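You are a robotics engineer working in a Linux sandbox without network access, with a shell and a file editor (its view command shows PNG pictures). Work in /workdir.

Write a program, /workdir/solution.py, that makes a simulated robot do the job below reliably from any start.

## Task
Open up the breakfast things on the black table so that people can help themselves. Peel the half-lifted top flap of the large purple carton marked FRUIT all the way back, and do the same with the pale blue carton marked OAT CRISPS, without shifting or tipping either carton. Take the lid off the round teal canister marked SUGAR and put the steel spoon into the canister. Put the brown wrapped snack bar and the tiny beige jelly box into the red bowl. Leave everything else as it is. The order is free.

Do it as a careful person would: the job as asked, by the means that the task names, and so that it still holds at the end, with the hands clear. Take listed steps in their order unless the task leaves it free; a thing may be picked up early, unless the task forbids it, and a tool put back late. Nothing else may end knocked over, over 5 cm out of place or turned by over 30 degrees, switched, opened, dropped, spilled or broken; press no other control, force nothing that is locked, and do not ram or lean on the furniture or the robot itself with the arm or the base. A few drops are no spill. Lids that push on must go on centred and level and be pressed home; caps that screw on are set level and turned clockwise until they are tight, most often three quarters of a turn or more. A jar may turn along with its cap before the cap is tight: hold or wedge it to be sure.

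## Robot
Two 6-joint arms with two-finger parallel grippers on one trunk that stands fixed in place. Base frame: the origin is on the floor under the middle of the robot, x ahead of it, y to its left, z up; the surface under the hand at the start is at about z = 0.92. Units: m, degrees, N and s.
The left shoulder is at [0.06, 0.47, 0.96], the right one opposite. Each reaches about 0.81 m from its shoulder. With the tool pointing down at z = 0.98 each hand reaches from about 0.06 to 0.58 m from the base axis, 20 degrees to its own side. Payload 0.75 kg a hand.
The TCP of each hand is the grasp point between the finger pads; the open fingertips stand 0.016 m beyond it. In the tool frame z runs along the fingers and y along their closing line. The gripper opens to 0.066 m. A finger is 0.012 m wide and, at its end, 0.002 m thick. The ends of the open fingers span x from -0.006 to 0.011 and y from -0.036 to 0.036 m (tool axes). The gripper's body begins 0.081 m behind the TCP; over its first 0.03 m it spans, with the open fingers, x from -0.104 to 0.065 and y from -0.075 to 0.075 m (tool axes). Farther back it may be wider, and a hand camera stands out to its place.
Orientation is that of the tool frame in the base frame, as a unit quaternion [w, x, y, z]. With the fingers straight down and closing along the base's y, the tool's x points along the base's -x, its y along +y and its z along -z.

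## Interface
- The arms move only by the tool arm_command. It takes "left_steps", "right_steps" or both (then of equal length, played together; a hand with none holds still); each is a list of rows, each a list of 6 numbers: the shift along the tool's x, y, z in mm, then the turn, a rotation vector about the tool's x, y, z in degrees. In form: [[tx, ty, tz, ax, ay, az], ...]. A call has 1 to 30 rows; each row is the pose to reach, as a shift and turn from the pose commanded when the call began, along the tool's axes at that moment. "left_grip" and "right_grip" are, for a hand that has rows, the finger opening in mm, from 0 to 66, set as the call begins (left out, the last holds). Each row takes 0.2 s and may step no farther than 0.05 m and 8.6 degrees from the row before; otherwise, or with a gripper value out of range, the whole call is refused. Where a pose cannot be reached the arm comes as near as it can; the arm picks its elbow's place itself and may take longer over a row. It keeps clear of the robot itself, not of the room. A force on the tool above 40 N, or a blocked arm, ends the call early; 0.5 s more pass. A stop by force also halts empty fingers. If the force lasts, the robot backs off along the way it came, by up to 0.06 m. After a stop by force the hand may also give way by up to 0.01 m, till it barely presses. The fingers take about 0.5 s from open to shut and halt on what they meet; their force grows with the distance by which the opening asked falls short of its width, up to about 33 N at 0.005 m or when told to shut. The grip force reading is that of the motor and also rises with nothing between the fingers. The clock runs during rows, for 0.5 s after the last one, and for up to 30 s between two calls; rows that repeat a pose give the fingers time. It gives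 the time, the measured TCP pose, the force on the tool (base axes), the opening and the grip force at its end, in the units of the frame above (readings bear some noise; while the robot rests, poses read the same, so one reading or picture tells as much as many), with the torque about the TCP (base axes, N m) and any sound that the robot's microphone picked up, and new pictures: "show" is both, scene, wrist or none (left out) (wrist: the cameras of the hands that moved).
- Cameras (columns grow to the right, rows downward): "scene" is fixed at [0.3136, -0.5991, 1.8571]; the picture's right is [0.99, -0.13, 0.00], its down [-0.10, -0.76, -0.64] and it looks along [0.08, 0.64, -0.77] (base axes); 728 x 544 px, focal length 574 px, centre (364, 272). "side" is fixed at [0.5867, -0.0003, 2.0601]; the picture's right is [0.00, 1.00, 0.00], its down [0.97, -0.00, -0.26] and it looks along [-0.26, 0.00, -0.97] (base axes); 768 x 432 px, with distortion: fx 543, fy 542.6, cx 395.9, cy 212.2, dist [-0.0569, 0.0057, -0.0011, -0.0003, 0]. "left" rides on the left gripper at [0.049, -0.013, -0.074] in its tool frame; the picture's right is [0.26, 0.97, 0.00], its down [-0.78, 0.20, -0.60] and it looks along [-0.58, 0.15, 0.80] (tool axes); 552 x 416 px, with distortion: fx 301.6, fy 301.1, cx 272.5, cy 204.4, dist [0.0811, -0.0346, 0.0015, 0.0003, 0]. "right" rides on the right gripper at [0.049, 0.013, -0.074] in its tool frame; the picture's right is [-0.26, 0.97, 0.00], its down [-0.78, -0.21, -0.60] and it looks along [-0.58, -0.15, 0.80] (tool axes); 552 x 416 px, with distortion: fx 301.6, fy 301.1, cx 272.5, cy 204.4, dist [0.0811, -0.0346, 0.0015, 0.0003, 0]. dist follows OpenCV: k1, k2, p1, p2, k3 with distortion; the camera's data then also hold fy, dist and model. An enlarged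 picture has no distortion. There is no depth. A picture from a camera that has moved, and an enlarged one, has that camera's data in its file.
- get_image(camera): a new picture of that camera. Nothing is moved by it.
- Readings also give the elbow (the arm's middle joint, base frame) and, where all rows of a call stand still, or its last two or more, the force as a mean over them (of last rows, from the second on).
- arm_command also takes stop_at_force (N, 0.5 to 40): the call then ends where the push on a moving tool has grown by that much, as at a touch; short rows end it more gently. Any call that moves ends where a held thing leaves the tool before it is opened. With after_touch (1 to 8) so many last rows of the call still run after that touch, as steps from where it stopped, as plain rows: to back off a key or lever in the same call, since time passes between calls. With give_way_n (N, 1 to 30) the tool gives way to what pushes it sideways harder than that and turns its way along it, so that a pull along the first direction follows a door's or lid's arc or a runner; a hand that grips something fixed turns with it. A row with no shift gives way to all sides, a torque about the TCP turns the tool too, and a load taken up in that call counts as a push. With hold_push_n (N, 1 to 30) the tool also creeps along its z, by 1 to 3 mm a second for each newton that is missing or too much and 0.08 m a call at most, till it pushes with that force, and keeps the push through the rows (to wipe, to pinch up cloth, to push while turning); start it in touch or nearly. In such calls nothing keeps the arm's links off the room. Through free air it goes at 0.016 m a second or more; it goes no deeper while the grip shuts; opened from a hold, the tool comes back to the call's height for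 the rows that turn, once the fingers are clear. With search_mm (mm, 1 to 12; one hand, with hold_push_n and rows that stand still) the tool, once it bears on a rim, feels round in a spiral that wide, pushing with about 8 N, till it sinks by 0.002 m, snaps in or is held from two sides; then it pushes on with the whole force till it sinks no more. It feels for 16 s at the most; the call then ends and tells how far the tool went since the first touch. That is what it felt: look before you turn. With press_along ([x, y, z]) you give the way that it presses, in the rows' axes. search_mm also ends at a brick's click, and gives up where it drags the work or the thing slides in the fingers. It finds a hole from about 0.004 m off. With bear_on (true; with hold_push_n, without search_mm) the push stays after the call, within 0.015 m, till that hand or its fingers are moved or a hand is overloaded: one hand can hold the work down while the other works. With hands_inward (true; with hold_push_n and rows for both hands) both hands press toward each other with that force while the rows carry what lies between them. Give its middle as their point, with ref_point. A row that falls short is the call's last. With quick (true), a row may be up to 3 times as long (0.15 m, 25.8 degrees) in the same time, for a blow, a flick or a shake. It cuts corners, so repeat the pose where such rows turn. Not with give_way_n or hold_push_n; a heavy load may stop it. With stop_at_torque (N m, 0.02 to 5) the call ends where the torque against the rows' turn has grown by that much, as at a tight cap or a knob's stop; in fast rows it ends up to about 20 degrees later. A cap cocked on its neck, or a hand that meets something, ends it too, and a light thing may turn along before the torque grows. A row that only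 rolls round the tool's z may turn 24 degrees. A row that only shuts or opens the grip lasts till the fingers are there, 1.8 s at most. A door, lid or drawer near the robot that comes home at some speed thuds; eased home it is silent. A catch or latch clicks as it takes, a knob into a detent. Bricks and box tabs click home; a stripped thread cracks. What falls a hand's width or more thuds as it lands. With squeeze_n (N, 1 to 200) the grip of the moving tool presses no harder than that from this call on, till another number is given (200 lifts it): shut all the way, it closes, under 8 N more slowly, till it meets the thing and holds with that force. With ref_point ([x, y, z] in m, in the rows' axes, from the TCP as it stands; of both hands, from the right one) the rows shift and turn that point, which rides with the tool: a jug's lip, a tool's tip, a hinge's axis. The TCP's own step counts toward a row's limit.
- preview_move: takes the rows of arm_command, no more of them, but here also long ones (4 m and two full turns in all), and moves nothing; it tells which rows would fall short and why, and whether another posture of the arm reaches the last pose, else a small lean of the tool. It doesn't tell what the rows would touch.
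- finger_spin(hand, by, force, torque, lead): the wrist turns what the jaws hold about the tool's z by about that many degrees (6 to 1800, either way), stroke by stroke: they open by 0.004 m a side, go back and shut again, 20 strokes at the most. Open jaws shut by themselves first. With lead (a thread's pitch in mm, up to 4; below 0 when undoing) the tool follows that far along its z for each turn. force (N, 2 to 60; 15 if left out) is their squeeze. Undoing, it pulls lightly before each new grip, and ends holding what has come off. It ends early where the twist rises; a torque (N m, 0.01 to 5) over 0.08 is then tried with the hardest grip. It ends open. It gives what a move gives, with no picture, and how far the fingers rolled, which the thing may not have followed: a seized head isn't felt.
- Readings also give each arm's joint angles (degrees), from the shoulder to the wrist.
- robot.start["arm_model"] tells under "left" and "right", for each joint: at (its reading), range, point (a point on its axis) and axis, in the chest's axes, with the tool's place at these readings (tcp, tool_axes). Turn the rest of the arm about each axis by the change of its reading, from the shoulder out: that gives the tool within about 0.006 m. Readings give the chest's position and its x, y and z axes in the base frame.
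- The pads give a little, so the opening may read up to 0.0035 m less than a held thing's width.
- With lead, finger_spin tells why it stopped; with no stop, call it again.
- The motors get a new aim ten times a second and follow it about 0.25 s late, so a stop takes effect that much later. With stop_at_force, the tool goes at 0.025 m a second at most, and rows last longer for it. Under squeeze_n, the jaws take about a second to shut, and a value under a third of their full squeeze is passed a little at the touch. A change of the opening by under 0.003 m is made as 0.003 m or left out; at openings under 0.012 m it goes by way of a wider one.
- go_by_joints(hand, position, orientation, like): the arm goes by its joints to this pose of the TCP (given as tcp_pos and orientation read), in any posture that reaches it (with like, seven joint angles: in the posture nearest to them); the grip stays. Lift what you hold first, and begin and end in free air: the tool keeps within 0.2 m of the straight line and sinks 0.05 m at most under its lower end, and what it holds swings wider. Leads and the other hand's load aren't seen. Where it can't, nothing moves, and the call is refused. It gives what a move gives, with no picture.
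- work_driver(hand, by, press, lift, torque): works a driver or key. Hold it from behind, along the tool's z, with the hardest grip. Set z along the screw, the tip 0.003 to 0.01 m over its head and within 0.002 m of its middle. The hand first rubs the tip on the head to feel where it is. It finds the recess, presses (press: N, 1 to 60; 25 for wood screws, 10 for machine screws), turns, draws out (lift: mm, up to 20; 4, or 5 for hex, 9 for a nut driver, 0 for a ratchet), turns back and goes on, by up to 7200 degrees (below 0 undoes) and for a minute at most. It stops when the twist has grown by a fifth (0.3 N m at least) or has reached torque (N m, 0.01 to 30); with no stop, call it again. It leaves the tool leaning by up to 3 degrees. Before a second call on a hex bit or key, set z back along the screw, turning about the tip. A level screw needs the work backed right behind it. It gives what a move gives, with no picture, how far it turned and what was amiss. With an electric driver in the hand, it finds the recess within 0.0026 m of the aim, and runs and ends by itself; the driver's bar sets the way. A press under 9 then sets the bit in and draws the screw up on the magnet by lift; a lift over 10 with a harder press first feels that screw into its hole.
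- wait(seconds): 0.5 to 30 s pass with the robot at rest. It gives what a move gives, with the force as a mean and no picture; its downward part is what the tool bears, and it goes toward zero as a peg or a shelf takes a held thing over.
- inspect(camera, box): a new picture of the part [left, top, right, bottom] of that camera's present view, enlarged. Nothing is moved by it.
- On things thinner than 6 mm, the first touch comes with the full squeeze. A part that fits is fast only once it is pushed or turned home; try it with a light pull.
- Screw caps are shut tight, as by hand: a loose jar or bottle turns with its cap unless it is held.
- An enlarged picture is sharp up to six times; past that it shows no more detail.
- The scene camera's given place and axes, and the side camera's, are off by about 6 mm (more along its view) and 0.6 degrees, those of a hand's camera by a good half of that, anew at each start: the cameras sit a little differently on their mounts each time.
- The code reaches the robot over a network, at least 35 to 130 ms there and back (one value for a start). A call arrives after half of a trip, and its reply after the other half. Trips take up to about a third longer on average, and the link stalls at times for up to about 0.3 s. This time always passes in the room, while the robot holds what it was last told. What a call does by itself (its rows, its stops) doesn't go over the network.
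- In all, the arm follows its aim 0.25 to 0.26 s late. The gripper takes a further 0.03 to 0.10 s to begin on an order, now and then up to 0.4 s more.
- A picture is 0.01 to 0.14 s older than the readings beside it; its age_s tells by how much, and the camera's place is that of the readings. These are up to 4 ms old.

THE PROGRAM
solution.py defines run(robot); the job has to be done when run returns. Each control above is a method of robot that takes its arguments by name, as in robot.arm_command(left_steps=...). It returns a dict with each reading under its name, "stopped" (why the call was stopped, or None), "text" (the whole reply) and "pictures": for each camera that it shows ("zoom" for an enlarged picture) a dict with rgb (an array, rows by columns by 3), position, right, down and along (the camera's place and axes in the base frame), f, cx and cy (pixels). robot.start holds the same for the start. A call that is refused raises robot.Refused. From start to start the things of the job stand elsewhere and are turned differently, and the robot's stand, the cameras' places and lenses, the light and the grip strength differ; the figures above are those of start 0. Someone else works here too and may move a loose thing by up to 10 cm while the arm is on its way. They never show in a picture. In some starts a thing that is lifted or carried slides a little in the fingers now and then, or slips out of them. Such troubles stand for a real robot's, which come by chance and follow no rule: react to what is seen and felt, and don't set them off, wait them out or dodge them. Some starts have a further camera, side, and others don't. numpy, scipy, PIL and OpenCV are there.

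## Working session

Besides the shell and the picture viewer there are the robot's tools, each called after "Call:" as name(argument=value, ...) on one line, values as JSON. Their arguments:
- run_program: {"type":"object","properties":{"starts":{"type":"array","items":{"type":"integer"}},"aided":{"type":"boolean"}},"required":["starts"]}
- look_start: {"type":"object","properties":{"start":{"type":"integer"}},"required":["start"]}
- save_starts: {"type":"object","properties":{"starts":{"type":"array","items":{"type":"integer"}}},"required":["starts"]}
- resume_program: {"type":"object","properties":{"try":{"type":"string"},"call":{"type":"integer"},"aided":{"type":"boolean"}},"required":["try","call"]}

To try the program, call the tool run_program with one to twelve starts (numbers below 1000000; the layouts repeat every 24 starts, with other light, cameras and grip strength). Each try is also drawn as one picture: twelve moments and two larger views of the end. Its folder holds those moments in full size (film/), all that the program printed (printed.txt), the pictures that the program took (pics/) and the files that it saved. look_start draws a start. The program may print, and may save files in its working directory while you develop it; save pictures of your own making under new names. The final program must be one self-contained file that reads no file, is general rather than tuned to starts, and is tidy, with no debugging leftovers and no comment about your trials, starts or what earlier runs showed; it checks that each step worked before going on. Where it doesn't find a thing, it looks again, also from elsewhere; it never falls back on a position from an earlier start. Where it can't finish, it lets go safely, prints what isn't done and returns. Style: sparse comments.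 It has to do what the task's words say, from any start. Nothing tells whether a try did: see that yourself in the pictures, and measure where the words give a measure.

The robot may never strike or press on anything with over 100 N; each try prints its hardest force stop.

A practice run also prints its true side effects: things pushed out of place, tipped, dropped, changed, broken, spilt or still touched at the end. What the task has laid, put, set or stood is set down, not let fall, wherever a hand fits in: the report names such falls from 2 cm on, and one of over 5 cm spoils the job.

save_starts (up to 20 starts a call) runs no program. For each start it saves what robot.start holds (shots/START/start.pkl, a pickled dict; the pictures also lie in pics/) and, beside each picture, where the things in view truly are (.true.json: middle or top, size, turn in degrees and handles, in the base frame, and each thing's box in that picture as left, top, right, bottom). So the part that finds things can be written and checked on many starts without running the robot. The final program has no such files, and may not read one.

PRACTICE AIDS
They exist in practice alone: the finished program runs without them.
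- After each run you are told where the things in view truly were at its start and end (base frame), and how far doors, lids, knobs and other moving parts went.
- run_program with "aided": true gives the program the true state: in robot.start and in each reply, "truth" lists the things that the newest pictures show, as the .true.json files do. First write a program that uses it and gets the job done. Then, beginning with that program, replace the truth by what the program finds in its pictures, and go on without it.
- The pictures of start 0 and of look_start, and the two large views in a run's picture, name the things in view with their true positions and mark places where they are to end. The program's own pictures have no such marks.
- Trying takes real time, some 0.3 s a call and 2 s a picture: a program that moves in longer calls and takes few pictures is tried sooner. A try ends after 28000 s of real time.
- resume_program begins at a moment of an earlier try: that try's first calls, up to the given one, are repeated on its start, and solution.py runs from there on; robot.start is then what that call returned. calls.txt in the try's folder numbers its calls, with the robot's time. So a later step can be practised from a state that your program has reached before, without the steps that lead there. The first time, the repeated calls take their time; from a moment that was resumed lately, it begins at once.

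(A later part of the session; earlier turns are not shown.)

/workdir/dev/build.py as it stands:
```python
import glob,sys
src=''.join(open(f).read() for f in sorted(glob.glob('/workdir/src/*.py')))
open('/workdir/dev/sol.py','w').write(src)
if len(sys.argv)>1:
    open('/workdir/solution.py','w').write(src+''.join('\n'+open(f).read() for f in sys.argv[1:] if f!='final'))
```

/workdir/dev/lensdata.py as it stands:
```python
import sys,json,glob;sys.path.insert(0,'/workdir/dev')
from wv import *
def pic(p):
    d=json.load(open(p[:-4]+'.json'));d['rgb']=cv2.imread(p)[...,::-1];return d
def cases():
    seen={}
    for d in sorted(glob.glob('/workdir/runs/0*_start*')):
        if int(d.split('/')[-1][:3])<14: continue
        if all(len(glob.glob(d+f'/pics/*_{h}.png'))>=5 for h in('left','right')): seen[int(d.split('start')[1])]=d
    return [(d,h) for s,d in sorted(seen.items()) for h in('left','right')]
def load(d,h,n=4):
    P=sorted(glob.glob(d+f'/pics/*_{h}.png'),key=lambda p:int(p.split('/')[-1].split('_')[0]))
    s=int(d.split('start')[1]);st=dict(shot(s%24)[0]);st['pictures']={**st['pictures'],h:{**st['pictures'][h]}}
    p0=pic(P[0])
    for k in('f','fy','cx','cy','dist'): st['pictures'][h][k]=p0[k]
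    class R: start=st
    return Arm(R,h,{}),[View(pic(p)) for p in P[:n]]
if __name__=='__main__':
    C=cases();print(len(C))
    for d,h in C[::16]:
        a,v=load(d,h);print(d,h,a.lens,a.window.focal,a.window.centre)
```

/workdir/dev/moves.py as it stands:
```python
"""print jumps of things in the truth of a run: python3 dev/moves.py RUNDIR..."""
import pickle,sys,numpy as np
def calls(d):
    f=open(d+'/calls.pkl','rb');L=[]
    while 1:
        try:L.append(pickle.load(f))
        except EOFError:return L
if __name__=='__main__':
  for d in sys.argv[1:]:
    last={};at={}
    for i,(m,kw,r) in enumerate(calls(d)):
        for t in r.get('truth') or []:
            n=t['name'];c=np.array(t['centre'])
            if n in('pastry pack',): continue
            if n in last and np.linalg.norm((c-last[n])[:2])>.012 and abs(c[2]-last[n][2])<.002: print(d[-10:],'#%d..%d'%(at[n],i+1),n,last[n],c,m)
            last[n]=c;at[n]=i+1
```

```bash
cd /workdir && sed -n '86,96p;114,126p;278,328p' runs/042_start1029/dev.txt | cut -c1-170; ls runs/042_start1029/pics | tail -40 | tr '\n' ' '; cat dev/pics.py
```

```text
  study78 ['spoon'] found ['spoon'] :: spoon 2,-2/-0 cpu0.4
#79 t112 l rows3 end[3.7, 0.4, 6.1, -0.1, 1.0, 0.2] gripNone -> tcp[0.4413, 0.2346, 1.0101] F[2.0, -0.0, 6.0] op0.0657 gf0  
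#80 t114 l rows3 end[0.1, -0.8, 7.1, -0.1, -0.3, -0.1] gripNone -> tcp[0.4407, 0.2346, 1.0011] F[6.0, -4.0, 7.0] op0.0657 gf0  
#81 t115 l rows3 end[-0.1, -0.4, 8.8, -0.1, -0.1, -0.1] gripNone -> tcp[0.4408, 0.2341, 0.9934] F[5.0, -2.0, 8.0] op0.0657 gf0  
#82 t116 l rows3 end[-0.3, 0.1, 11.9, -0.1, 0.3, -0.2] gripNone -> tcp[0.4399, 0.2339, 0.9809] F[-2.0, 2.0, 3.0] op0.0657 gf0  
#83 t117 l rows2 end[-0.3, 0.5, 7.6, -0.1, -0.2, -0.2] gripNone -> tcp[0.4404, 0.2338, 0.9732] F[5.0, -3.0, 6.0] op0.0657 gf0  
#84 pic left
#85 pic scene
#86 pic side
  study86 ['spoon'] found ['spoon'] :: spoon 92,-52/178 cpu1.5
#87 t121 l rows8 end[4.6, -4.0, -92.4, 0.3, -2.6, 0.8] gripNone -> tcp[0.4408, 0.2319, 1.0462] F[-2.0, 2.0, -11.0] op0.0657 gf0  
  study102 ['spoon'] found ['spoon'] :: spoon 92,-52/178 cpu1.7
#103 t138 l rows3 end[-7.1, -1.2, -2.9, 0.2, -0.8, 0.1] grip38.0 -> tcp[0.461, 0.2263, 0.9698] F[-15.0, 7.0, -4.0] op0.0376 gf0  
#104 t140 l rows4 end[8.2, 1.0, 8.0, -0.5, 0.8, 0.0] gripNone -> tcp[0.461, 0.2269, 0.9641] F[4.0, -1.0, 8.0] op0.0376 gf0  
#105 t141 l rows3 end[-0.7, -1.1, 4.0, 0.0, -0.2, 0.2] gripNone -> tcp[0.461, 0.2254, 0.9582] F[-4.0, 3.0, 4.0] op0.0376 gf0  
#106 t142 l rows3 end[0.4, 0.7, 4.3, 0.3, -0.1, -0.3] gripNone -> tcp[0.4625, 0.2246, 0.955] F[-4.0, 2.0, 4.0] op0.0376 gf0  
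#107 t143 l rows3 end[2.4, 1.3, 5.7, -0.3, 0.1, 0.1] gripNone -> tcp[0.465, 0.2247, 0.9505] F[2.0, -2.0, 8.0] op0.0376 gf0  
#108 t144 l rows3 end[0.6, -0.7, 4.6, 0.3, -0.1, -0.4] gripNone -> tcp[0.4653, 0.2229, 0.9458] F[2.0, -4.0, 8.0] op0.0376 gf0  
#109 t146 l rows3 end[1.0, 1.0, 4.9, -0.3, 0.0, 0.0] gripNone -> tcp[0.4669, 0.2233, 0.9411] F[2.0, -0.0, 6.0] op0.0376 gf0  
#110 t147 l rows3 end[1.2, -0.4, 5.0, 0.2, 0.0, 0.0] gripNone -> tcp[0.4682, 0.2224, 0.9367] F[4.0, -2.0, 7.0] op0.0376 gf0  
#111 t148 l rows2 end[-0.4, 0.2, 1.4, -0.0, -0.1, -0.0] gripNone -> tcp[0.4684, 0.2221, 0.9355] F[1.0, -0.0, 9.0] op0.0376 gf0  
#112 t150 l rows5 end[0.0, 0.0, 0.0, 0.0, 0.0, 0.0] grip0.0 -> tcp[0.4696, 0.223, 0.9354] F[0.0, 1.0, 8.0] op0.0116 gf33  
#113 t151 l rows5 end[-23.9, -4.3, -38.9, 0.6, -2.8, 0.2] gripNone -> tcp[0.4698, 0.2215, 0.9575] F[-1.0, 1.0, -10.0] op0.0112 gf34  
#114 t153 l rows5 end[-3.5, -3.2, -49.7, 0.3, 0.4, 0.3] gripNone -> tcp[0.4536, 0.2288, 1.0045] F[4.0, -2.0, 4.0] op0.0000 gf26 stopped in row 5 (left hand): the held thi
#249 t324 l rows3 end[0.3, -0.4, 5.2, 0.1, -0.1, -0.1] gripNone -> tcp[0.4944, 0.2365, 0.9415] F[-2.0, 1.0, 4.0] op0.0376 gf0  
#250 t325 l rows3 end[0.3, -0.2, 3.6, 0.0, 0.1, -0.1] gripNone -> tcp[0.4948, 0.2361, 0.9372] F[6.0, -3.0, 6.0] op0.0376 gf0  
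#251 t326 l rows5 end[0.0, 0.0, 0.0, 0.0, 0.0, 0.0] grip0.0 -> tcp[0.4949, 0.2361, 0.9367] F[8.0, -5.0, 10.0] op0.0096 gf33  
#252 t328 l rows6 end[-0.0, 2.5, -46.7, -1.5, 2.5, 0.3] gripNone -> tcp[0.4962, 0.236, 0.9593] F[-2.0, 1.0, -10.0] op0.0096 gf33  
#253 t330 l rows5 end[-3.0, 1.2, -51.2, -0.1, 0.0, 0.3] gripNone -> tcp[0.4961, 0.2362, 1.0114] F[-3.0, 0.0, -10.0] op0.0096 gf32  
#254 pic scene
#255 pic side
  study255 ['canister'] found ['canister'] :: canister 5,-1/0 cpu0.3
#256 t333 l rows6 end[-73.1, 58.2, -97.2, -6.8, 9.3, 10.7] gripNone -> tcp[0.4307, 0.1761, 1.1141] F[-0.0, 2.0, -10.0] op0.0096 gf33  
#257 t338 l rows19 end[-22.3, 61.9, -25.8, -16.8, -29.7, -96.7] gripNone -> tcp[0.3961, 0.122, 1.1495] F[18.0, -12.0, 11.0] op0.0017 gf33  
#258 t342 l rows18 end[-68.1, -16.0, -44.4, 29.4, -18.2, -102.1] gripNone -> tcp[0.3822, 0.0952, 1.2269] F[17.0, -10.0, 10.0] op0.0017 gf33  
#259 t345 l rows13 end[9.2, -55.4, -32.9, 16.5, 15.5, -75.7] gripNone -> tcp[0.3931, 0.1043, 1.2911] F[18.0, -7.0, 8.0] op0.0017 gf33  
#260 t346 l rows3 end[-59.0, -6.2, 2.5, 0.4, 0.3, 0.2] gripNone -> tcp[0.3947, 0.1037, 1.2324] F[16.0, -7.0, 4.0] op0.0017 gf34  
#261 pic left
#262 pic scene
#263 pic side
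  study263 ['canister'] found ['canister'] :: canister 4,-1/0 cpu0.4
#264 t348 l rows5 end[0.0, 0.0, 0.0, 0.0, 0.0, 0.0] grip0.0 -> tcp[0.3945, 0.1039, 1.2323] F[16.0, -6.0, 3.0] op0.0017 gf33  
#265 pic scene
#266 pic side
  study266 ['canister'] found ['canister'] :: canister 3,-1/0 cpu0.3
#267 t350 l rows5 end[49.7, -1.8, 3.0, -0.8, -1.3, -1.1] gripNone -> tcp[0.393, 0.1042, 1.2927] F[-15.0, 6.0, -11.0] op0.0017 gf33  
#268 t353 l rows10 end[-60.6, 12.8, 4.1, 30.3, -25.9, -9.4] gripNone -> tcp[0.3804, 0.0976, 1.2237] F[14.0, -10.0, 12.0] op0.0017 gf33  
#269 pic left
#270 pic scene
#271 pic side
  study271 ['canister'] found ['canister'] :: canister 2,-1/0 cpu0.4
#272 t355 l rows5 end[0.0, 0.0, 0.0, 0.0, 0.0, 0.0] grip0.0 -> tcp[0.3801, 0.0979, 1.2233] F[13.0, -10.0, 10.0] op0.0017 gf32  
#273 t360 l rows19 end[64.6, -24.6, -156.2, 15.3, -8.5, 110.9] gripNone -> tcp[0.3619, 0.1986, 1.3569] F[1.0, -1.0, -11.0] op0.0017 gf33  
#274 t362 l rows10 end[-32.9, -9.8, -82.2, -5.0, -8.5, 56.2] gripNone -> tcp[0.3366, 0.2657, 1.4157] F[1.0, -2.0, -12.0] op0.0017 gf33  
#275 t367 l rows19 end[152.3, 9.6, 191.8, 34.8, 29.9, 100.7] gripNone -> tcp[0.4216, 0.1919, 1.2158] F[0.0, 1.0, 4.0] op0.0017 gf33  
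#276 t369 l rows9 end[-7.9, -34.1, 97.7, 15.7, -11.6, 49.1] gripNone -> tcp[0.4317, 0.1769, 1.1106] F[-14.0, 11.0, -11.0] op0.0017 gf33  
#277 t371 l rows6 end[44.9, -82.3, 99.0, 6.0, -9.3, -10.8] gripNone -> tcp[0.4988, 0.2376, 1.0106] F[-6.0, 2.0, 1.0] op0.0017 gf33  
#278 t372 l rows3 end[-0.4, -0.4, 7.2, 0.1, -0.2, -0.1] gripNone -> tcp[0.4982, 0.2381, 1.0016] F[9.0, -4.0, 8.0] op0.0017 gf33  
#279 t373 l rows3 end[-2.7, -0.0, -14.8, -1.1, 2.1, 0.1] gripNone -> tcp[0.4978, 0.2381, 0.9989] F[17.0, -8.0, 2.0] op0.0017 gf33  
#280 t374 l rows3 end[0.1, 0.4, 6.2, -0.0, 0.0, -0.1] gripNone -> tcp[0.4983, 0.2371, 0.9941] F[22.0, -10.0, 4.0] op0.0017 gf33  
#281 t376 l rows3 end[-0.1, -0.3, 5.6, 0.0, -0.0, -0.2] gripNone -> tcp[0.4979, 0.2372, 0.9885] F[24.0, -12.0, 6.0] op0.0017 gf33  
#282 t377 l rows3 end[0.0, -0.1, 6.6, 0.1, -0.2, -0.2] gripNone -> tcp[0.4979, 0.2376, 0.9862] F[24.0, -11.0, 8.0] op0.0017 gf33  
#283 t378 l rows5 end[0.9, -0.2, 26.7, 1.4, -2.2, 0.5] gripNone -> tcp[0.4987, 0.2373, 0.9773] F[7.0, -3.0, 10.0] op0.0017 gf33  
#284 t380 l rows3 end[-0.7, 0.4, 6.6, 0.1, -0.3, 0.0] gripNone -> tcp[0.4982, 0.2365, 0.9689] F[3.0, -0.0, 6.0] op0.0017 gf33  
#285 t381 l rows3 end[-2.1, -0.0, -16.0, -1.3, 2.1, 0.1] gripNone -> tcp[0.4973, 0.2364, 0.968] F[24.0, -12.0, 7.0] op0.0017 gf32  
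#286 t382 l rows4 end[0.1, -0.5, 6.9, 0.3, 0.0, -0.1] gripNone -> tcp[0.4961, 0.2367, 0.9635] F[20.0, -8.0, 5.0] op0.0017 gf33  
#287 t384 l rows5 end[0.8, -1.1, 25.5, 1.2, -2.0, -0.3] gripNone -> tcp[0.4945, 0.2366, 0.9518] F[5.0, -1.0, 6.0] op0.0017 gf33  
#288 t384 l rows2 end[1.0, -0.6, 4.0, -0.2, 0.1, -0.4] gripNone -> tcp[0.4948, 0.2364, 0.9475] F[3.0, -2.0, 7.0] op0.0017 gf32  
#289 t386 l rows3 end[0.8, -0.6, 4.3, -0.0, 0.3, -0.1] gripNone -> tcp[0.4959, 0.2356, 0.9441] F[14.0, -8.0, 15.0] op0.0017 gf33  
#290 t387 l rows3 end[0.4, -1.0, 6.3, 0.3, 0.0, -0.1] gripNone -> tcp[0.4968, 0.2356, 0.9425] F[15.0, -9.0, 18.0] op0.0017 gf33  
#291 t389 l rows5 end[0.0, 0.0, 0.0, 0.0, 0.0, 0.0] grip29.7 -> tcp[0.4967, 0.2371, 0.9385] F[-1.0, 1.0, 6.0] op0.0294 gf0  
#292 t391 l rows9 end[-4.2, 2.0, -90.0, -1.6, 2.7, 0.6] gripNone -> tcp[0.4962, 0.2375, 1.0025] F[-2.0, 2.0, -11.0] op0.0294 gf0  
#293 pic scene
#294 pic side
  study294 ['bowl', 'canister', 'fruit', 'oat', 'bar', 'jelly', 'lid'] found ['bowl', 'fruit', 'oat', 'lid', 'bar', 'jelly'] :: bowl 1,-1/0 | canister -11,-143/0 | fruit 
322_side.json 322_side.png 325_left.json 325_left.png 326_scene.json 326_scene.png 327_side.json 327_side.png 329_scene.json 329_scene.png 330_side.json 330_side.png 332_left.json 332_left.png 334_left.json 334_left.png 336_left.json 336_left.png 339_right.json 339_right.png 342_right.json 342_right.png 344_right.json 344_right.png 347_scene.json 347_scene.png 348_side.json 348_side.png 350_left.json 350_left.png 352_left.json 352_left.png 354_left.json 354_left.png 357_right.json 357_right.png 359_right.json 359_right.png 361_right.json 361_right.png import sys, glob, cv2, numpy as np
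run, cols, scale = sys.argv[1], int(sys.argv[2]), float(sys.argv[3])
ims = []
for n in sys.argv[4].split(','):
    p = glob.glob(f'/workdir/runs/{run}/pics/{int(n):03d}_*.png')[0]
    im = cv2.imread(p)
    im = cv2.resize(im, (int(552*scale), int(416*scale)), interpolation=cv2.INTER_AREA)
    cv2.putText(im, n, (4, 16), 0, 0.5, (0, 255, 255), 1)
    ims.append(im)
while len(ims) % cols: ims.append(np.zeros_like(ims[0]))
cv2.imwrite('/workdir/view/m.png', np.vstack([np.hstack(ims[i:i+cols]) for i in range(0, len(ims), cols)]))
```

```bash
cd /workdir && ls runs/042_start1029/pics/*.png | xargs -n1 basename | tr '\n' ' ' | sed 's/.png//g'; echo; grep -n get_image runs/042_start1029/calls.txt | awk '{print $1}' | cut -d: -f1 | tr '\n' ' '
```

```text
000_left 000_right 000_scene 000_side 002_left 006_right 009_scene 010_side 012_left 015_left 017_left 021_right 024_right 026_right 029_scene 030_side 033_left 034_scene 035_side 041_left 042_scene 043_side 081_left 082_scene 083_side 084_scene 085_side 088_left 089_scene 090_side 092_left 093_scene 094_side 101_left 102_scene 103_side 107_left 108_scene 109_side 111_left 112_scene 113_side 118_left 119_scene 120_side 140_left 141_scene 142_side 144_left 145_scene 146_side 149_left 150_scene 151_side 154_left 155_scene 156_side 159_left 160_scene 161_side 163_left 164_scene 165_side 171_left 172_scene 173_side 188_scene 189_side 194_left 195_scene 196_side 200_left 201_scene 202_side 204_left 205_scene 206_side 211_left 212_scene 213_side 226_scene 227_side 248_left 249_scene 250_side 253_left 254_scene 255_side 258_left 259_scene 260_side 266_left 267_scene 268_side 281_scene 282_side 288_left 289_scene 290_side 292_scene 293_side 296_left 297_scene 298_side 321_scene 322_side 325_left 326_scene 327_side 329_scene 330_side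 332_left 334_left 336_left 339_right 342_right 344_right 347_scene 348_side 350_left 352_left 354_left 357_right 359_right 361_right 
2 5 7 8 10 12 14 17 19 21 23 24 26 27 28 33 34 35 66 67 68 69 70 72 73 74 76 77 78 84 85 86 89 90 91 93 94 95 100 101 102 119 120 121 123 124 125 128 129 130 133 134 135 137 138 139 141 142 143 149 150 151 165 166 171 172 173 176 177 178 180 181 182 187 188 189 201 202 221 222 223 226 227 228 231 232 233 239 240 241 254 255 261 262 263 265 266 269 270 271 293 294 297 298 299 301 302 304 306 308 311 314 316 318 319 321 323 325 328 330 332 
```

```bash
cd /workdir && python3 dev/pics.py 042_start1029 3 0.8 92,101,103,288,296,297 && cat dev/rep.py | head -40; sed -n 1,60p dev/t_loc.py
```

```text
"""one line per run: carton sway, flap truth(est), falls at release, moves, setbacks"""
import sys,glob,re,pickle;sys.path.insert(0,'/workdir/dev')
import numpy as np
from moves import calls
N={'fruit':'pastry box flap','oat':'oat cereal box flap'}
def one(d):
    L=calls(d);txt=open(d+'/dev.txt').read();out=d[5:]
    for k,n in N.items():
        P=np.array([t['pivot']+[t['now']] for m,kw,r in L for t in r.get('truth') or [] if t['name']==n]);D=(P[:,:3]-P[0,:3])*1000
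        est=[x for x in re.findall(k+r" \S+ fl(\d+)\((\d+)\)",'\n'.join(l for l in txt.split('\n') if "['%s'] found"%k in l)) if int(x[1])>60]
        out+=' %s sway+%.0f-%.0f end%.0f,%.0f fl%s'%(k[:3],D[:,0].max(),-D[:,0].min(),*D[-1,:2],'>'.join('%s(%s)'%(b,a) for a,b in dict.fromkeys(est)))
    last={};falls=[];prev={'left':66,'right':66}
    for i,(m,kw,r) in enumerate(L):
        T={t['name']:np.array(t['centre']) for t in r.get('truth') or [] if t['name'] in('snack bar','jelly box','lid','spoon','bowl','canister')}
        for h in prev:
            g=kw.get(h+'_grip')
            if g is not None:
                if prev[h]==0 and g>0:
                    tcp=np.array(r[h+'_tcp_pos']);c=[n for n in T if n in last and n not in('bowl','canister') and np.linalg.norm(last[n]-tcp)<.08]
                    if c: n=min(c,key=lambda n:np.linalg.norm(last[n]-tcp));after=[np.array(t['centre']) for _,_,r2 in L[i:i+3] for t in r2.get('truth') or [] if t['name']==n][-1];falls.append('%s%.0f'%(n[:3],1000*(last[n][2]-after[2])))
                prev[h]=g
        last.update(T)
    pr=[l.replace('Setback: ','').replace('the ','') for l in open(d+'/printed.txt').read().strip().split('\n')]
    return out+' falls '+','.join(falls)+' | '+'; '.join(dict.fromkeys(pr))[:150]
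if __name__=='__main__':
    for d in sorted(glob.glob('runs/%s_start*'%sys.argv[1])): print(one(d))
"""t_loc.py RUN:n name -> what locate sees"""
import sys;sys.path.insert(0,'/workdir/dev')
from replay import *
import replay
for a in sys.argv[2:]:
  d,ns=a.split(':');replay.rdir=lambda s:'runs/'+d;name=sys.argv[1]
  for n in ns.split(','):
    J,views,names,truth=restore(0,int(n));W=J.world
    for v in views: W.prepare(v)
    k=W.things[name];S=W.search(k,views);still=S.judge([*k.pos[:2],k.yaw]);fit=S.nearby();T=truth[TN.get(name,name)]
    e=lambda t:'%s/%.0f q%.2f'%(np.round((t.pos[:2]-T['centre'][:2])*1000),wrap(t.yaw/DEG-T['yaw'],180),t.quality)
    print(n,'still',e(still),S.marks(k).round(2).tolist(),'fit',e(fit),S.marks(fit).round(2).tolist());f=W.study(views,names);print('   after',f,e(W.things[name]))
```

View /workdir/view/m.png

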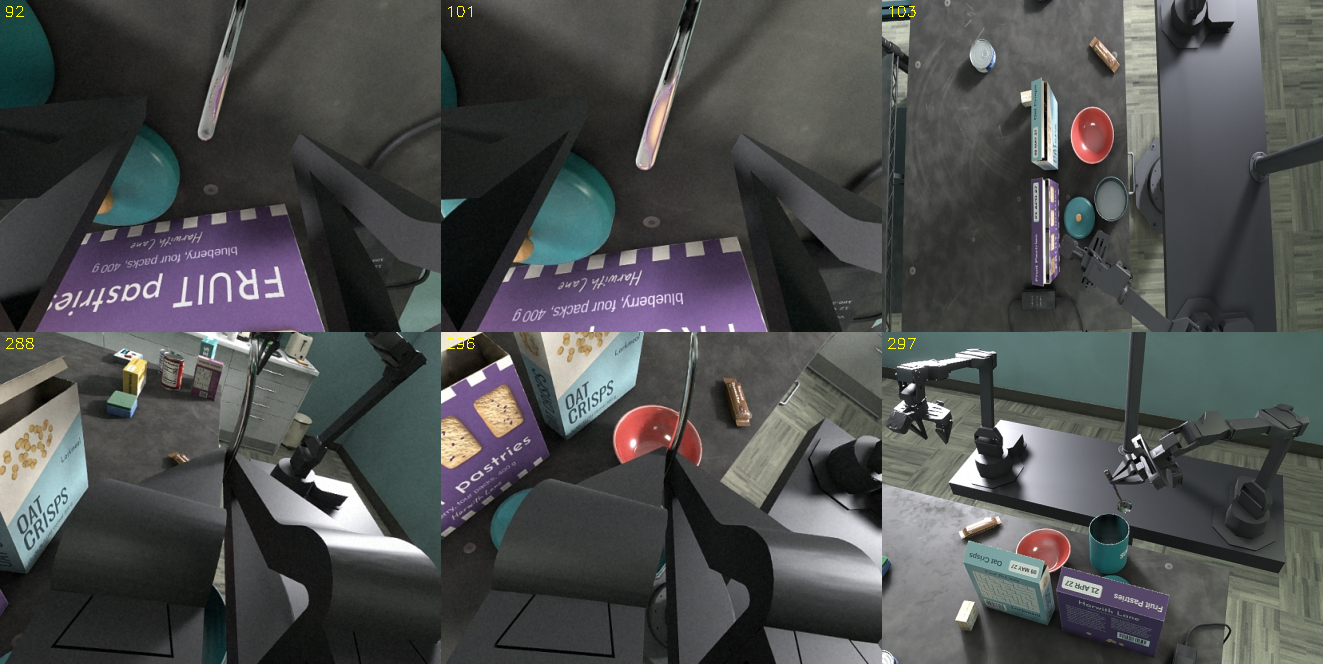

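```bash
cd /workdir && python3 dev/build.py && OMP_NUM_THREADS=1 python3 dev/t_loc.py spoon 042_start1029:74,78,86,91,95,102; cat dev/replay.py; for s in 1008 1053 1075; do echo $s; grep -E "study" runs/042_start$s/dev.txt | grep "\['spoon'" | cut -c1-90 | head -12; done
```

```text
74 still [ 3. -3.]/-0 q0.82 [[0.92, 1.0, 3781.0], [0.6, 0.88, 780.0], [0.77, 0.32, 233.0]] fit [ 4. -3.]/-0 q0.82 [[0.92, 1.0, 3761.0], [0.61, 0.9, 800.0], [0.76, 0.31, 229.0]]
   after ['spoon'] [ 2. -2.]/-0 q0.82
78 still [ 2. -2.]/-0 q0.83 [[1.03, 0.08, 3214.0], [0.62, 0.14, 127.0], [0.0, 0.0, 0.0]] fit [ 2. -2.]/1 q0.80 [[1.03, 0.08, 3190.0], [0.65, 0.16, 139.0], [0.49, 0.07, 51.0]]
   after ['spoon'] [ 2. -2.]/-0 q0.82
86 still [ 2. -2.]/-0 q0.51 [[1.01, 0.05, 4838.0], [0.19, 0.12, 106.0], [0.0, 0.0, 0.0]] fit [ 2. -2.]/-0 q0.51 [[1.01, 0.05, 4838.0], [0.19, 0.12, 106.0], [0.0, 0.0, 0.0]]
   after ['spoon'] [ 92. -52.]/-2 q0.85
91 still [ 92. -52.]/-2 q0.63 [[0.67, 1.0, 1833.0], [0.5, 0.15, 160.0], [0.51, 0.76, 546.0]] fit [ 90. -52.]/-2 q0.61 [[0.65, 1.0, 1904.0], [0.56, 0.16, 173.0], [0.51, 0.74, 528.0]]
   after ['spoon'] [ 91. -52.]/-2 q0.85
95 still [ 91. -52.]/-2 q0.49 [[0.62, 0.51, 4501.0], [0.58, 0.09, 90.0], [-0.01, 0.47, 339.0]] fit [ 91. -52.]/-2 q0.49 [[0.62, 0.51, 4501.0], [0.58, 0.09, 90.0], [-0.01, 0.47, 339.0]]
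   after ['spoon'] [ 92. -52.]/-2 q0.85
102 still [ 92. -52.]/-2 q0.54 [[0.62, 0.51, 6337.0], [0.56, 0.09, 96.0], [0.06, 0.43, 309.0]] fit [102. -68.]/-9 q0.21 [[0.21, 0.81, 6659.0], [0.4, 0.07, 80.0], [0.27, 0.32, 229.0]]
   after ['spoon'] [ 92. -52.]/-2 q0.85
from wv import *
import glob
class Fake:
    def get_image(s,camera): return dict(pictures={camera:s.pic})
def rdir(s): return sorted(glob.glob(f'/workdir/runs/*_start{s}'))[-1]
def studies(s): return sorted(int(f.split('_')[-1][:-4]) for f in glob.glob(rdir(s)+'/study_*.pkl'))
def restore(s,n):
    d=rdir(s);r=Fake();r.start=pickle.load(open(d+'/start.pkl','rb'));J=Job(r);W=J.world
    st,raws,names,truth=pickle.load(open(d+'/study_%03d.pkl'%n,'rb'))
    W.things.update({k:Thing(**{a:b for a,b in v.items() if a in Thing.__dataclass_fields__}) for k,v in st['things'].items()});W.aligned=st['aligned']
    keep=np.arange(len(W.cov)) if len(W.cov)==len(st['cov']) else np.r_[0:9,15:24,30:len(W.cov)]
    W.cov[np.ix_(keep,keep)],W.pending[keep]=st['cov'],st['pending']
    for k,c in W.cameras.items(): c.error[:len(st['err'][k])]=st['err'][k]
    for k,a in W.arms.items(): a.error[12:]=st['lens'][k]
    views=[]
    for name,pic,arms in raws:
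        r.pic=pic
        for h,(rd,op,ld) in arms.items(): W.arms[h].read,W.arms[h].opening,W.arms[h].load=rd,op,ld
        views.append(W.snap(name))
    return J,views,names,truth
if __name__=='__main__':
    ims=[];lab=[]
    for a in sys.argv[3:]:
        s,ns=a.split(':') if ':' in a else (a,None)
        for n in ([int(x) for x in ns.split(',')] if ns else studies(s)[1:]):
            J,views,names,truth=restore(s,n);f=J.world.study(views,names)
            for v in views: ims.append(show(v,[J.things[k] for k in names if k in J.things]));lab.append(f'{s}:{n} {f}')
    mont(ims,'view/m.png',int(sys.argv[1]),float(sys.argv[2]),lab)
1008
  study74 ['spoon'] found ['spoon'] :: spoon 3,-3/0 cpu0.4
  study78 ['spoon'] found ['spoon'] :: spoon 4,-3/1 cpu1.6
  study86 ['spoon'] found ['spoon'] :: spoon 6,-3/-0 cpu1.5
  study92 ['spoon'] found ['spoon'] :: spoon 5,-3/-0 cpu0.4
  study96 ['spoon'] found ['spoon'] :: spoon 4,-3/-0 cpu0.4
  study103 ['spoon'] found ['spoon'] :: spoon 3,-3/-0 cpu0.4
  study151 ['spoon', ''] found ['spoon'] :: spoon 4,-3/-0 cpu1.9
  study156 ['spoon'] found ['spoon'] :: spoon 3,-3/-0 cpu0.5
  study160 ['spoon'] found ['spoon'] :: spoon 3,-3/-0 cpu0.5
  study167 ['spoon'] found ['spoon'] :: spoon 2,-3/-0 cpu0.4
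  study215 ['spoon', ''] found ['spoon'] :: spoon 4,-4/-0 cpu1.9
  study220 ['spoon'] found ['spoon'] :: spoon 3,-4/-0 cpu0.5
1053
  study73 ['spoon'] found ['spoon'] :: spoon 3,-1/-0 cpu0.4
  study77 ['spoon'] found ['spoon'] :: spoon 3,-1/-0 cpu0.4
  study85 ['spoon'] found [] :: spoon -19,66/-9 cpu1.5
  study90 ['spoon', ''] found ['spoon'] :: spoon 2,0/-2 cpu1.6
  study95 ['spoon'] found ['spoon'] :: spoon 2,1/-2 cpu0.4
  study100 ['spoon'] found ['spoon'] :: spoon 2,0/-2 cpu0.4
  study107 ['spoon'] found ['spoon'] :: spoon 2,0/-2 cpu0.4
1075
  study74 ['spoon'] found ['spoon'] :: spoon 2,-4/-1 cpu0.5
  study79 ['spoon'] found ['spoon'] :: spoon 2,-3/-1 cpu0.4
  study87 ['spoon'] found ['spoon'] :: spoon 2,-4/-0 cpu0.4
  study93 ['spoon'] found ['spoon'] :: spoon 2,-4/-1 cpu0.4
  study98 ['spoon'] found ['spoon'] :: spoon 2,-4/-1 cpu0.4
  study105 ['spoon'] found ['spoon'] :: spoon 2,-4/-1 cpu0.4
```

```bash
cd /workdir && cat > /tmp/br.py <<'E'
import sys;sys.path.insert(0,'/workdir/dev')
from moves import calls
import numpy as np
for d in sys.argv[1:]:
    L=calls('runs/'+d);last=None
    for i,(m,kw,r) in enumerate(L):
        for t in r.get('truth') or []:
            if t['name']=='camera power brick':
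                c=(tuple(t['centre']),t.get('yaw'))
                if c!=last: print(d,i+1,m,c,np.round(r.get('left_tcp_pos',0),3),r.get('left_opening'));last=c
E
python3 /tmp/br.py 042_start1056 042_start1008; grep -nE "grip0.0|grip[1-5]" runs/042_start1056/dev.txt | cut -c1-140; python3 - <<'E'
import cv2,glob,numpy as np
ims=[]
for s in(1056,1008):
    f=sorted(glob.glob('/workdir/runs/042_start%d/pics/*_side.png'%s))
    for p in(f[0],f[4],f[5]): ims.append(cv2.resize(cv2.imread(p)[60:330,440:740],(450,405)))
cv2.imwrite('/workdir/view/m.png',np.vstack([np.hstack(ims[:3]),np.hstack(ims[3:])]))
E
```

```text
042_start1056 3 arm_command ((0.595, 0.385, 0.935), -90.0) [0.301 0.471 1.16 ] 0.066
042_start1056 61 arm_command ((0.608, 0.389, 0.935), -97.0) [0.439 0.392 0.968] 0.0198
042_start1008 3 arm_command ((0.595, 0.385, 0.935), -90.0) [0.3   0.47  1.157] 0.066
042_start1008 61 arm_command ((0.596, 0.385, 0.935), -91.0) [0.438 0.392 0.968] 0.0201
042_start1008 63 arm_command ((0.6, 0.386, 0.935), -95.0) [0.438 0.395 0.967] 0.0481
40:#36 t57 l rows3 end[-3.1, -1.9, -4.9, -0.4, -0.8, 0.1] grip49.0 -> tcp[0.3847, 0.1677, 1.1249] F[-2.0, 4.0, -10.0] op0.0489 gf0  
49:#45 t69 l rows5 end[0.0, 0.0, 0.0, 0.0, 0.0, 0.0] grip0.0 -> tcp[0.3861, 0.1653, 1.0857] F[10.0, -6.0, 3.0] op0.0198 gf31  ['heard: pop']
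66:#62 t94 l rows5 end[-0.0, -0.0, -0.2, -0.0, -0.0, 0.0] grip0.0 -> tcp[0.4386, 0.3922, 0.9662] F[-0.0, -2.0, 5.0] op0.0198 gf31  
67:#63 t96 l rows5 end[0.0, 0.0, 0.0, 0.0, 0.0, 0.0] grip47.800000000000004 -> tcp[0.4386, 0.392, 0.9662] F[-1.0, 0.0, -2.0] op0.0477 gf0  
96:#87 t122 l rows3 end[-4.9, -1.4, -5.3, 0.2, -0.8, 0.0] grip38.0 -> tcp[0.3889, 0.3129, 0.9733] F[-11.0, 7.0, -4.0] op0.0378 gf0  
105:#96 t134 l rows5 end[0.0, 0.0, 0.0, 0.0, 0.0, 0.0] grip0.0 -> tcp[0.3867, 0.3126, 0.9362] F[-5.0, 2.0, 3.0] op0.0096 gf31  
142:#130 t172 l rows5 end[0.0, 0.0, 0.0, -0.0, 0.0, -0.3] grip0.0 -> tcp[0.3855, 0.1439, 1.0661] F[0.0, 3.0, 6.0] op0.0096 gf32  
143:#131 t175 l rows5 end[0.0, 0.0, 0.0, 0.0, 0.0, 0.0] grip25.599999999999998 -> tcp[0.3851, 0.1435, 1.068] F[-1.0, 1.0, -0.0] op0.0255 gf0
```

View /workdir/view/m.png

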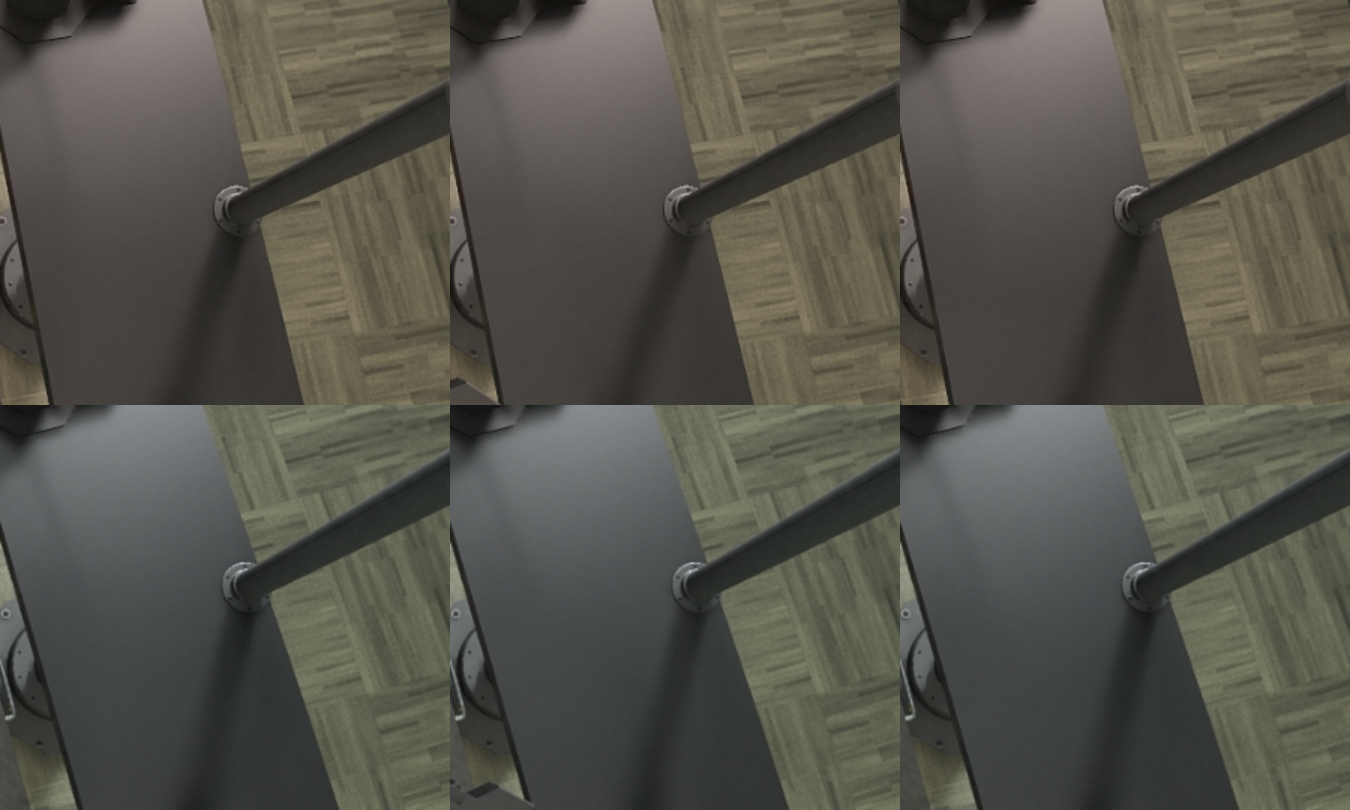

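```bash
cd /workdir && python3 - <<'E'
import cv2,glob,numpy as np
ims=[]
for s in(1056,1008,1032):
    f=sorted(glob.glob('/workdir/runs/042_start%d/pics/*_side.png'%s))
    for p in(f[0],f[-1]):
        im=cv2.imread(p);print(im.shape)
        ims.append(cv2.resize((im[-200:,110:390].astype(float)*1.7).clip(0,255).astype('uint8'),(420,300)))
cv2.imwrite('/workdir/view/m.png',np.vstack([np.hstack(ims[::2]),np.hstack(ims[1::2])]))
E
```

```text
(432, 768, 3)
(432, 768, 3)
(432, 768, 3)
(432, 768, 3)
(432, 768, 3)
(432, 768, 3)
```

View /workdir/view/m.png

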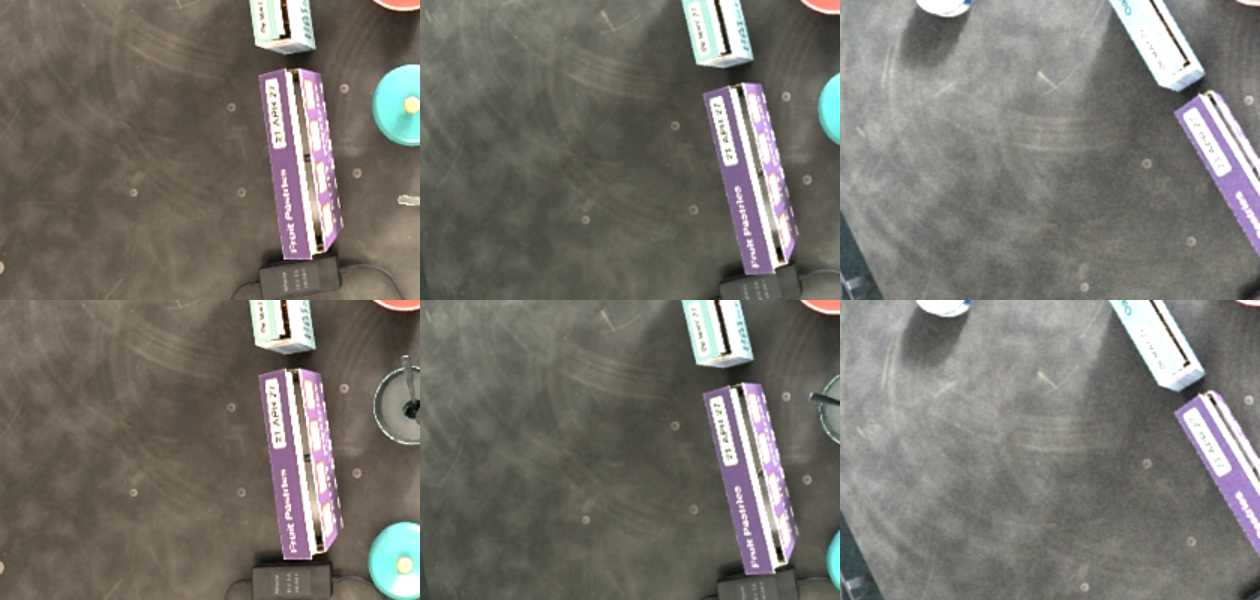

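```bash
cd /workdir && grep study runs/042_start1008/dev.txt | cut -c1-60 | tr '\n' ';'; echo; grep study runs/042_start1051/dev.txt | cut -c1-60| tr '\n' ';'; cat dev/t_all.py | head -40; sed -n 1,30p dev/t_lid.py
```

```text
  study21 ['oat', 'bar', 'canister', 'spoon', 'jelly', 'bowl;  study24 ['bowl', 'canister', 'fruit', 'oat', 'bar', 'jelly;  study28 ['canister'] found ['canister'] :: canister 3,-2/0;  study35 ['canister'] found ['canister'] :: canister 3,-2/0;  study68 ['lid', ''] found ['lid'] :: lid 4,-2/0 cpu0.4;  study70 ['bowl', 'canister', 'fruit', 'oat', 'bar', 'jelly;  study74 ['spoon'] found ['spoon'] :: spoon 3,-3/0 cpu0.4;  study78 ['spoon'] found ['spoon'] :: spoon 4,-3/1 cpu1.6;  study86 ['spoon'] found ['spoon'] :: spoon 6,-3/-0 cpu1.5;  study92 ['spoon'] found ['spoon'] :: spoon 5,-3/-0 cpu0.4;  study96 ['spoon'] found ['spoon'] :: spoon 4,-3/-0 cpu0.4;  study103 ['spoon'] found ['spoon'] :: spoon 3,-3/-0 cpu0.4;  study117 ['canister'] found ['canister'] :: canister 2,-2/;  study138 ['canister'] found ['canister'] :: canister 3,-2/;  study142 ['canister'] found ['canister'] :: canister 2,-2/;  study147 ['canister'] found ['canister'] :: canister 2,-2/;  study151 ['spoon', ''] found ['spoon'] :: spoon 4,-3/-0 cp;  study156 ['spoon'] found ['spoon'] :: spoon 3,-3/-0 cpu0.5;  study160 ['spoon'] found ['spoon'] :: spoon 3,-3/-0 cpu0.5;  study167 ['spoon'] found ['spoon'] :: spoon 2,-3/-0 cpu0.4;  study181 ['canister'] found ['canister'] :: canister 2,-2/;  study202 ['canister'] found ['canister'] :: canister 3,-2/;  study206 ['canister'] found ['canister'] :: canister 2,-2/;  study211 ['canister'] found ['canister'] :: canister 2,-2/;  study215 ['spoon', ''] found ['spoon'] :: spoon 4,-4/-0 cp;  study220 ['spoon'] found ['spoon'] :: spoon 3,-4/-0 cpu0.5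;  study224 ['spoon'] found ['spoon'] :: spoon 3,-4/-0 cpu0.5;  study231 ['spoon'] found ['spoon'] :: spoon 2,-4/-0 cpu0.4;  study244 ['canister'] found ['canister'] :: canister 2,-2/;  study268 ['spoon', ''] found ['spoon'] :: spoon 3,-4/-0 cp;  study273 ['spoon'] found ['spoon'] :: spoon 4,-3/-0 cpu0.4;  study278 ['spoon'] found ['spoon'] :: spoon 3,-3/0 cpu0.4;  study285 ['spoon'] found ['spoon'] :: spoon 3,-3/0 cpu0.4;  study300 ['canister'] found ['canister'] :: canister 2,-2/;  study307 ['canister'] found ['canister'] :: canister 2,-2/;  study324 ['canister'] found ['canister'] :: canister 2,-2/;  study339 ['canister'] found ['canister'] :: canister 2,-2/;
  study21 ['jelly', 'oat', 'spoon', 'bar', 'bowl', 'fruit', ;  study24 ['bowl', 'canister', 'fruit', 'oat', 'bar', 'jelly;  study28 ['canister'] found ['canister'] :: canister 2,-2/0;  study35 ['canister'] found ['canister'] :: canister 2,-2/0;  study67 ['lid', ''] found ['lid'] :: lid 3,-2/0 cpu0.4;  study69 ['bowl', 'canister', 'fruit', 'oat', 'bar', 'jelly;  study73 ['spoon'] found ['spoon'] :: spoon 2,-3/-0 cpu0.4;  study77 ['spoon'] found ['spoon'] :: spoon 2,-3/-0 cpu0.4;  study84 ['spoon'] found ['spoon'] :: spoon 2,-3/0 cpu0.4;  study99 ['canister'] found ['canister'] :: canister 2,-2/0;  study121 ['spoon', ''] found ['spoon'] :: spoon 2,-3/-0 cp;  study125 ['spoon'] found ['spoon'] :: spoon 2,-4/-0 cpu0.5;  study130 ['spoon'] found ['spoon'] :: spoon 2,-4/-0 cpu0.5;  study137 ['spoon'] found ['spoon'] :: spoon 3,-4/-0 cpu0.5;  study153 ['canister'] found ['canister'] :: canister 3,-2/;  study160 ['canister'] found ['canister'] :: canister 2,-1/;  study176 ['canister'] found ['canister'] :: canister 2,-1/;  study191 ['canister'] found ['canister'] :: canister 2,-1/;  study195 ['canister'] found ['canister']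 :: canister 2,-1/;"""survey + lid plan + spoon plan from the saved pictures of every start run so far"""
from lensdata import *
from multiprocessing import Pool
import os
def survey(d):
    s=int(d.split('start')[1]);st,th=shot(s%24);st=dict(st);key=lambda p:int(p.split('/')[-1].split('_')[0])
    P={c:sorted(glob.glob(d+f'/pics/*_{c}.png'),key=key) for c in('scene','side','left','right')}
    st['pictures']={c:pic(P[c][0]) if c in('scene','side') else {**st['pictures'][c],'rgb':pic(P[c][0])['rgb']} for c in P if P[c]}
    class R:
        start=st
        def get_image(self,camera): return dict(pictures={camera:pic(self.next)})
    r=R();J=Job(r);W=J.world;views=[];plain=[];up=int(d.split('/')[-1][:3])>37
    for c in st['pictures']:
        if c in W.arms and up: r.next=P[c][1];plain.append(W.snap(c))
        for p in P[c][1+up:4+up] if c in W.arms else P[c][1:2]: r.next=p;views.append(W.snap(c))
    views.sort(key=lambda v:v.camera.name in W.arms)
    for a in W.arms.values(): a.find_lens([v for v in plain+views if v.camera is a])
    names=set(COLOUR)-{'lid'};f=W.study(views,names);J.clutter=W.clutter(views)
    return J,th,names-set(f)
def one(d):
    f='/tmp/sv/'+d.split('/')[-1]
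    if os.path.exists(f):
        things,clutter,err,miss=pickle.load(open(f,'rb'));st,th=shot(int(d.split('start')[1])%24)
        class R: start=st
        J=Job(R);J.things.update(things);J.clutter=clutter
        for h in err: J.arms[h].error=err[h]
    else:
        J,th,miss=survey(d);pickle.dump((J.things,J.clutter,{h:a.error for h,a in J.arms.items()},miss),open(f,'wb'))
    T=true_things(th);e=max(norm(t.pos-T[n].pos) for n,t in J.things.items() if n in T)
    for n in miss: J.things[n]=T[n]
    for n in CARTONS: J.things[n].flap=FLAP_OPEN
    for n in('bar','jelly'): J.things.pop(n,None)
    lid=J.target('lid');arm=J.arms['left'];o='%-9s%s e%2.0f '%(d[14:].replace('_start','/'),miss or '',e*1e3)
    hold=best_hold(arm,lid,J.rests(arm,lid,'table'),('table',));J.things['canister'].covered=False
    if hold is None: return o+'NO LID PLAN'
    way,c=best_rest(arm,lid,hold,J.rests(arm,lid,'table'),('table',));lid=J.things['lid']=replace(hold.left(lid,*way[1]),inside='');p=lid.pos
    b=np.array(th['camera power brick']['centre']);g=norm(np.maximum(abs(p-b)[:2]-[.059,.025],0))-.0555
    ok=best_hold(arm,J.things['spoon'],rests_in_canister(J.things['canister']),('canister',))
    return o+'%.2f,%.2f c%4.1f br%3.0f ed%3.0f,%3.0f sp%3.0f %s'%(*p[:2],c,g*1e3,(p[0]-b[0]+.335)*1e3,(b[1]+.085-p[1])*1e3,(J.things['spoon'].gap(p[None])[0]-.0555)*1e3,'' if ok else 'NO SPOON')
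if __name__=='__main__':
import sys;sys.path.insert(0,'/workdir/dev')
from replay import *
import replay
def state(d,n):
    replay.rdir=lambda s:'/workdir/runs/'+d
    J0,views,names,_=restore(0,studies(0)[0]);J0.world.study(views,names);clutter=J0.world.clutter(views)
    J,views,names,truth=restore(0,n);J.world.study(views,names);J.clutter=clutter
    return J
if __name__=='__main__':
    ims=[]
    for a in sys.argv[1:]:
        d,n=a.split(':');J=state(d,int(n));arm=J.arms['left'];P,C=J.clutter
        R=J.rests(arm,J.target('lid'),'table');S={tuple(np.round(w[1][0][:2],2)):round(c,2) for c,w in R};print(d,{tuple(map(float,k)):float(v) for k,v in S.items()})
        im=cv2.applyColorMap(np.uint8(np.clip(C*25/6,0,1)*255),cv2.COLORMAP_VIRIDIS)[...,::-1];im=cv2.resize(im,None,fx=5,fy=5,interpolation=0)
        px=lambda p:np.int32((p[...,:2]-P[0,0,:2])[...,::-1]*500)
        for t in J.things.values(): cv2.polylines(im,[cv2.convexHull(px(t.outline()))],True,(255,0,0),1)
        for k in S: cv2.circle(im,tuple(px(np.array(k))),27,(255,255,255),1)
        ims.append(im)
    mont(ims,'view/m.png',2,1)
```

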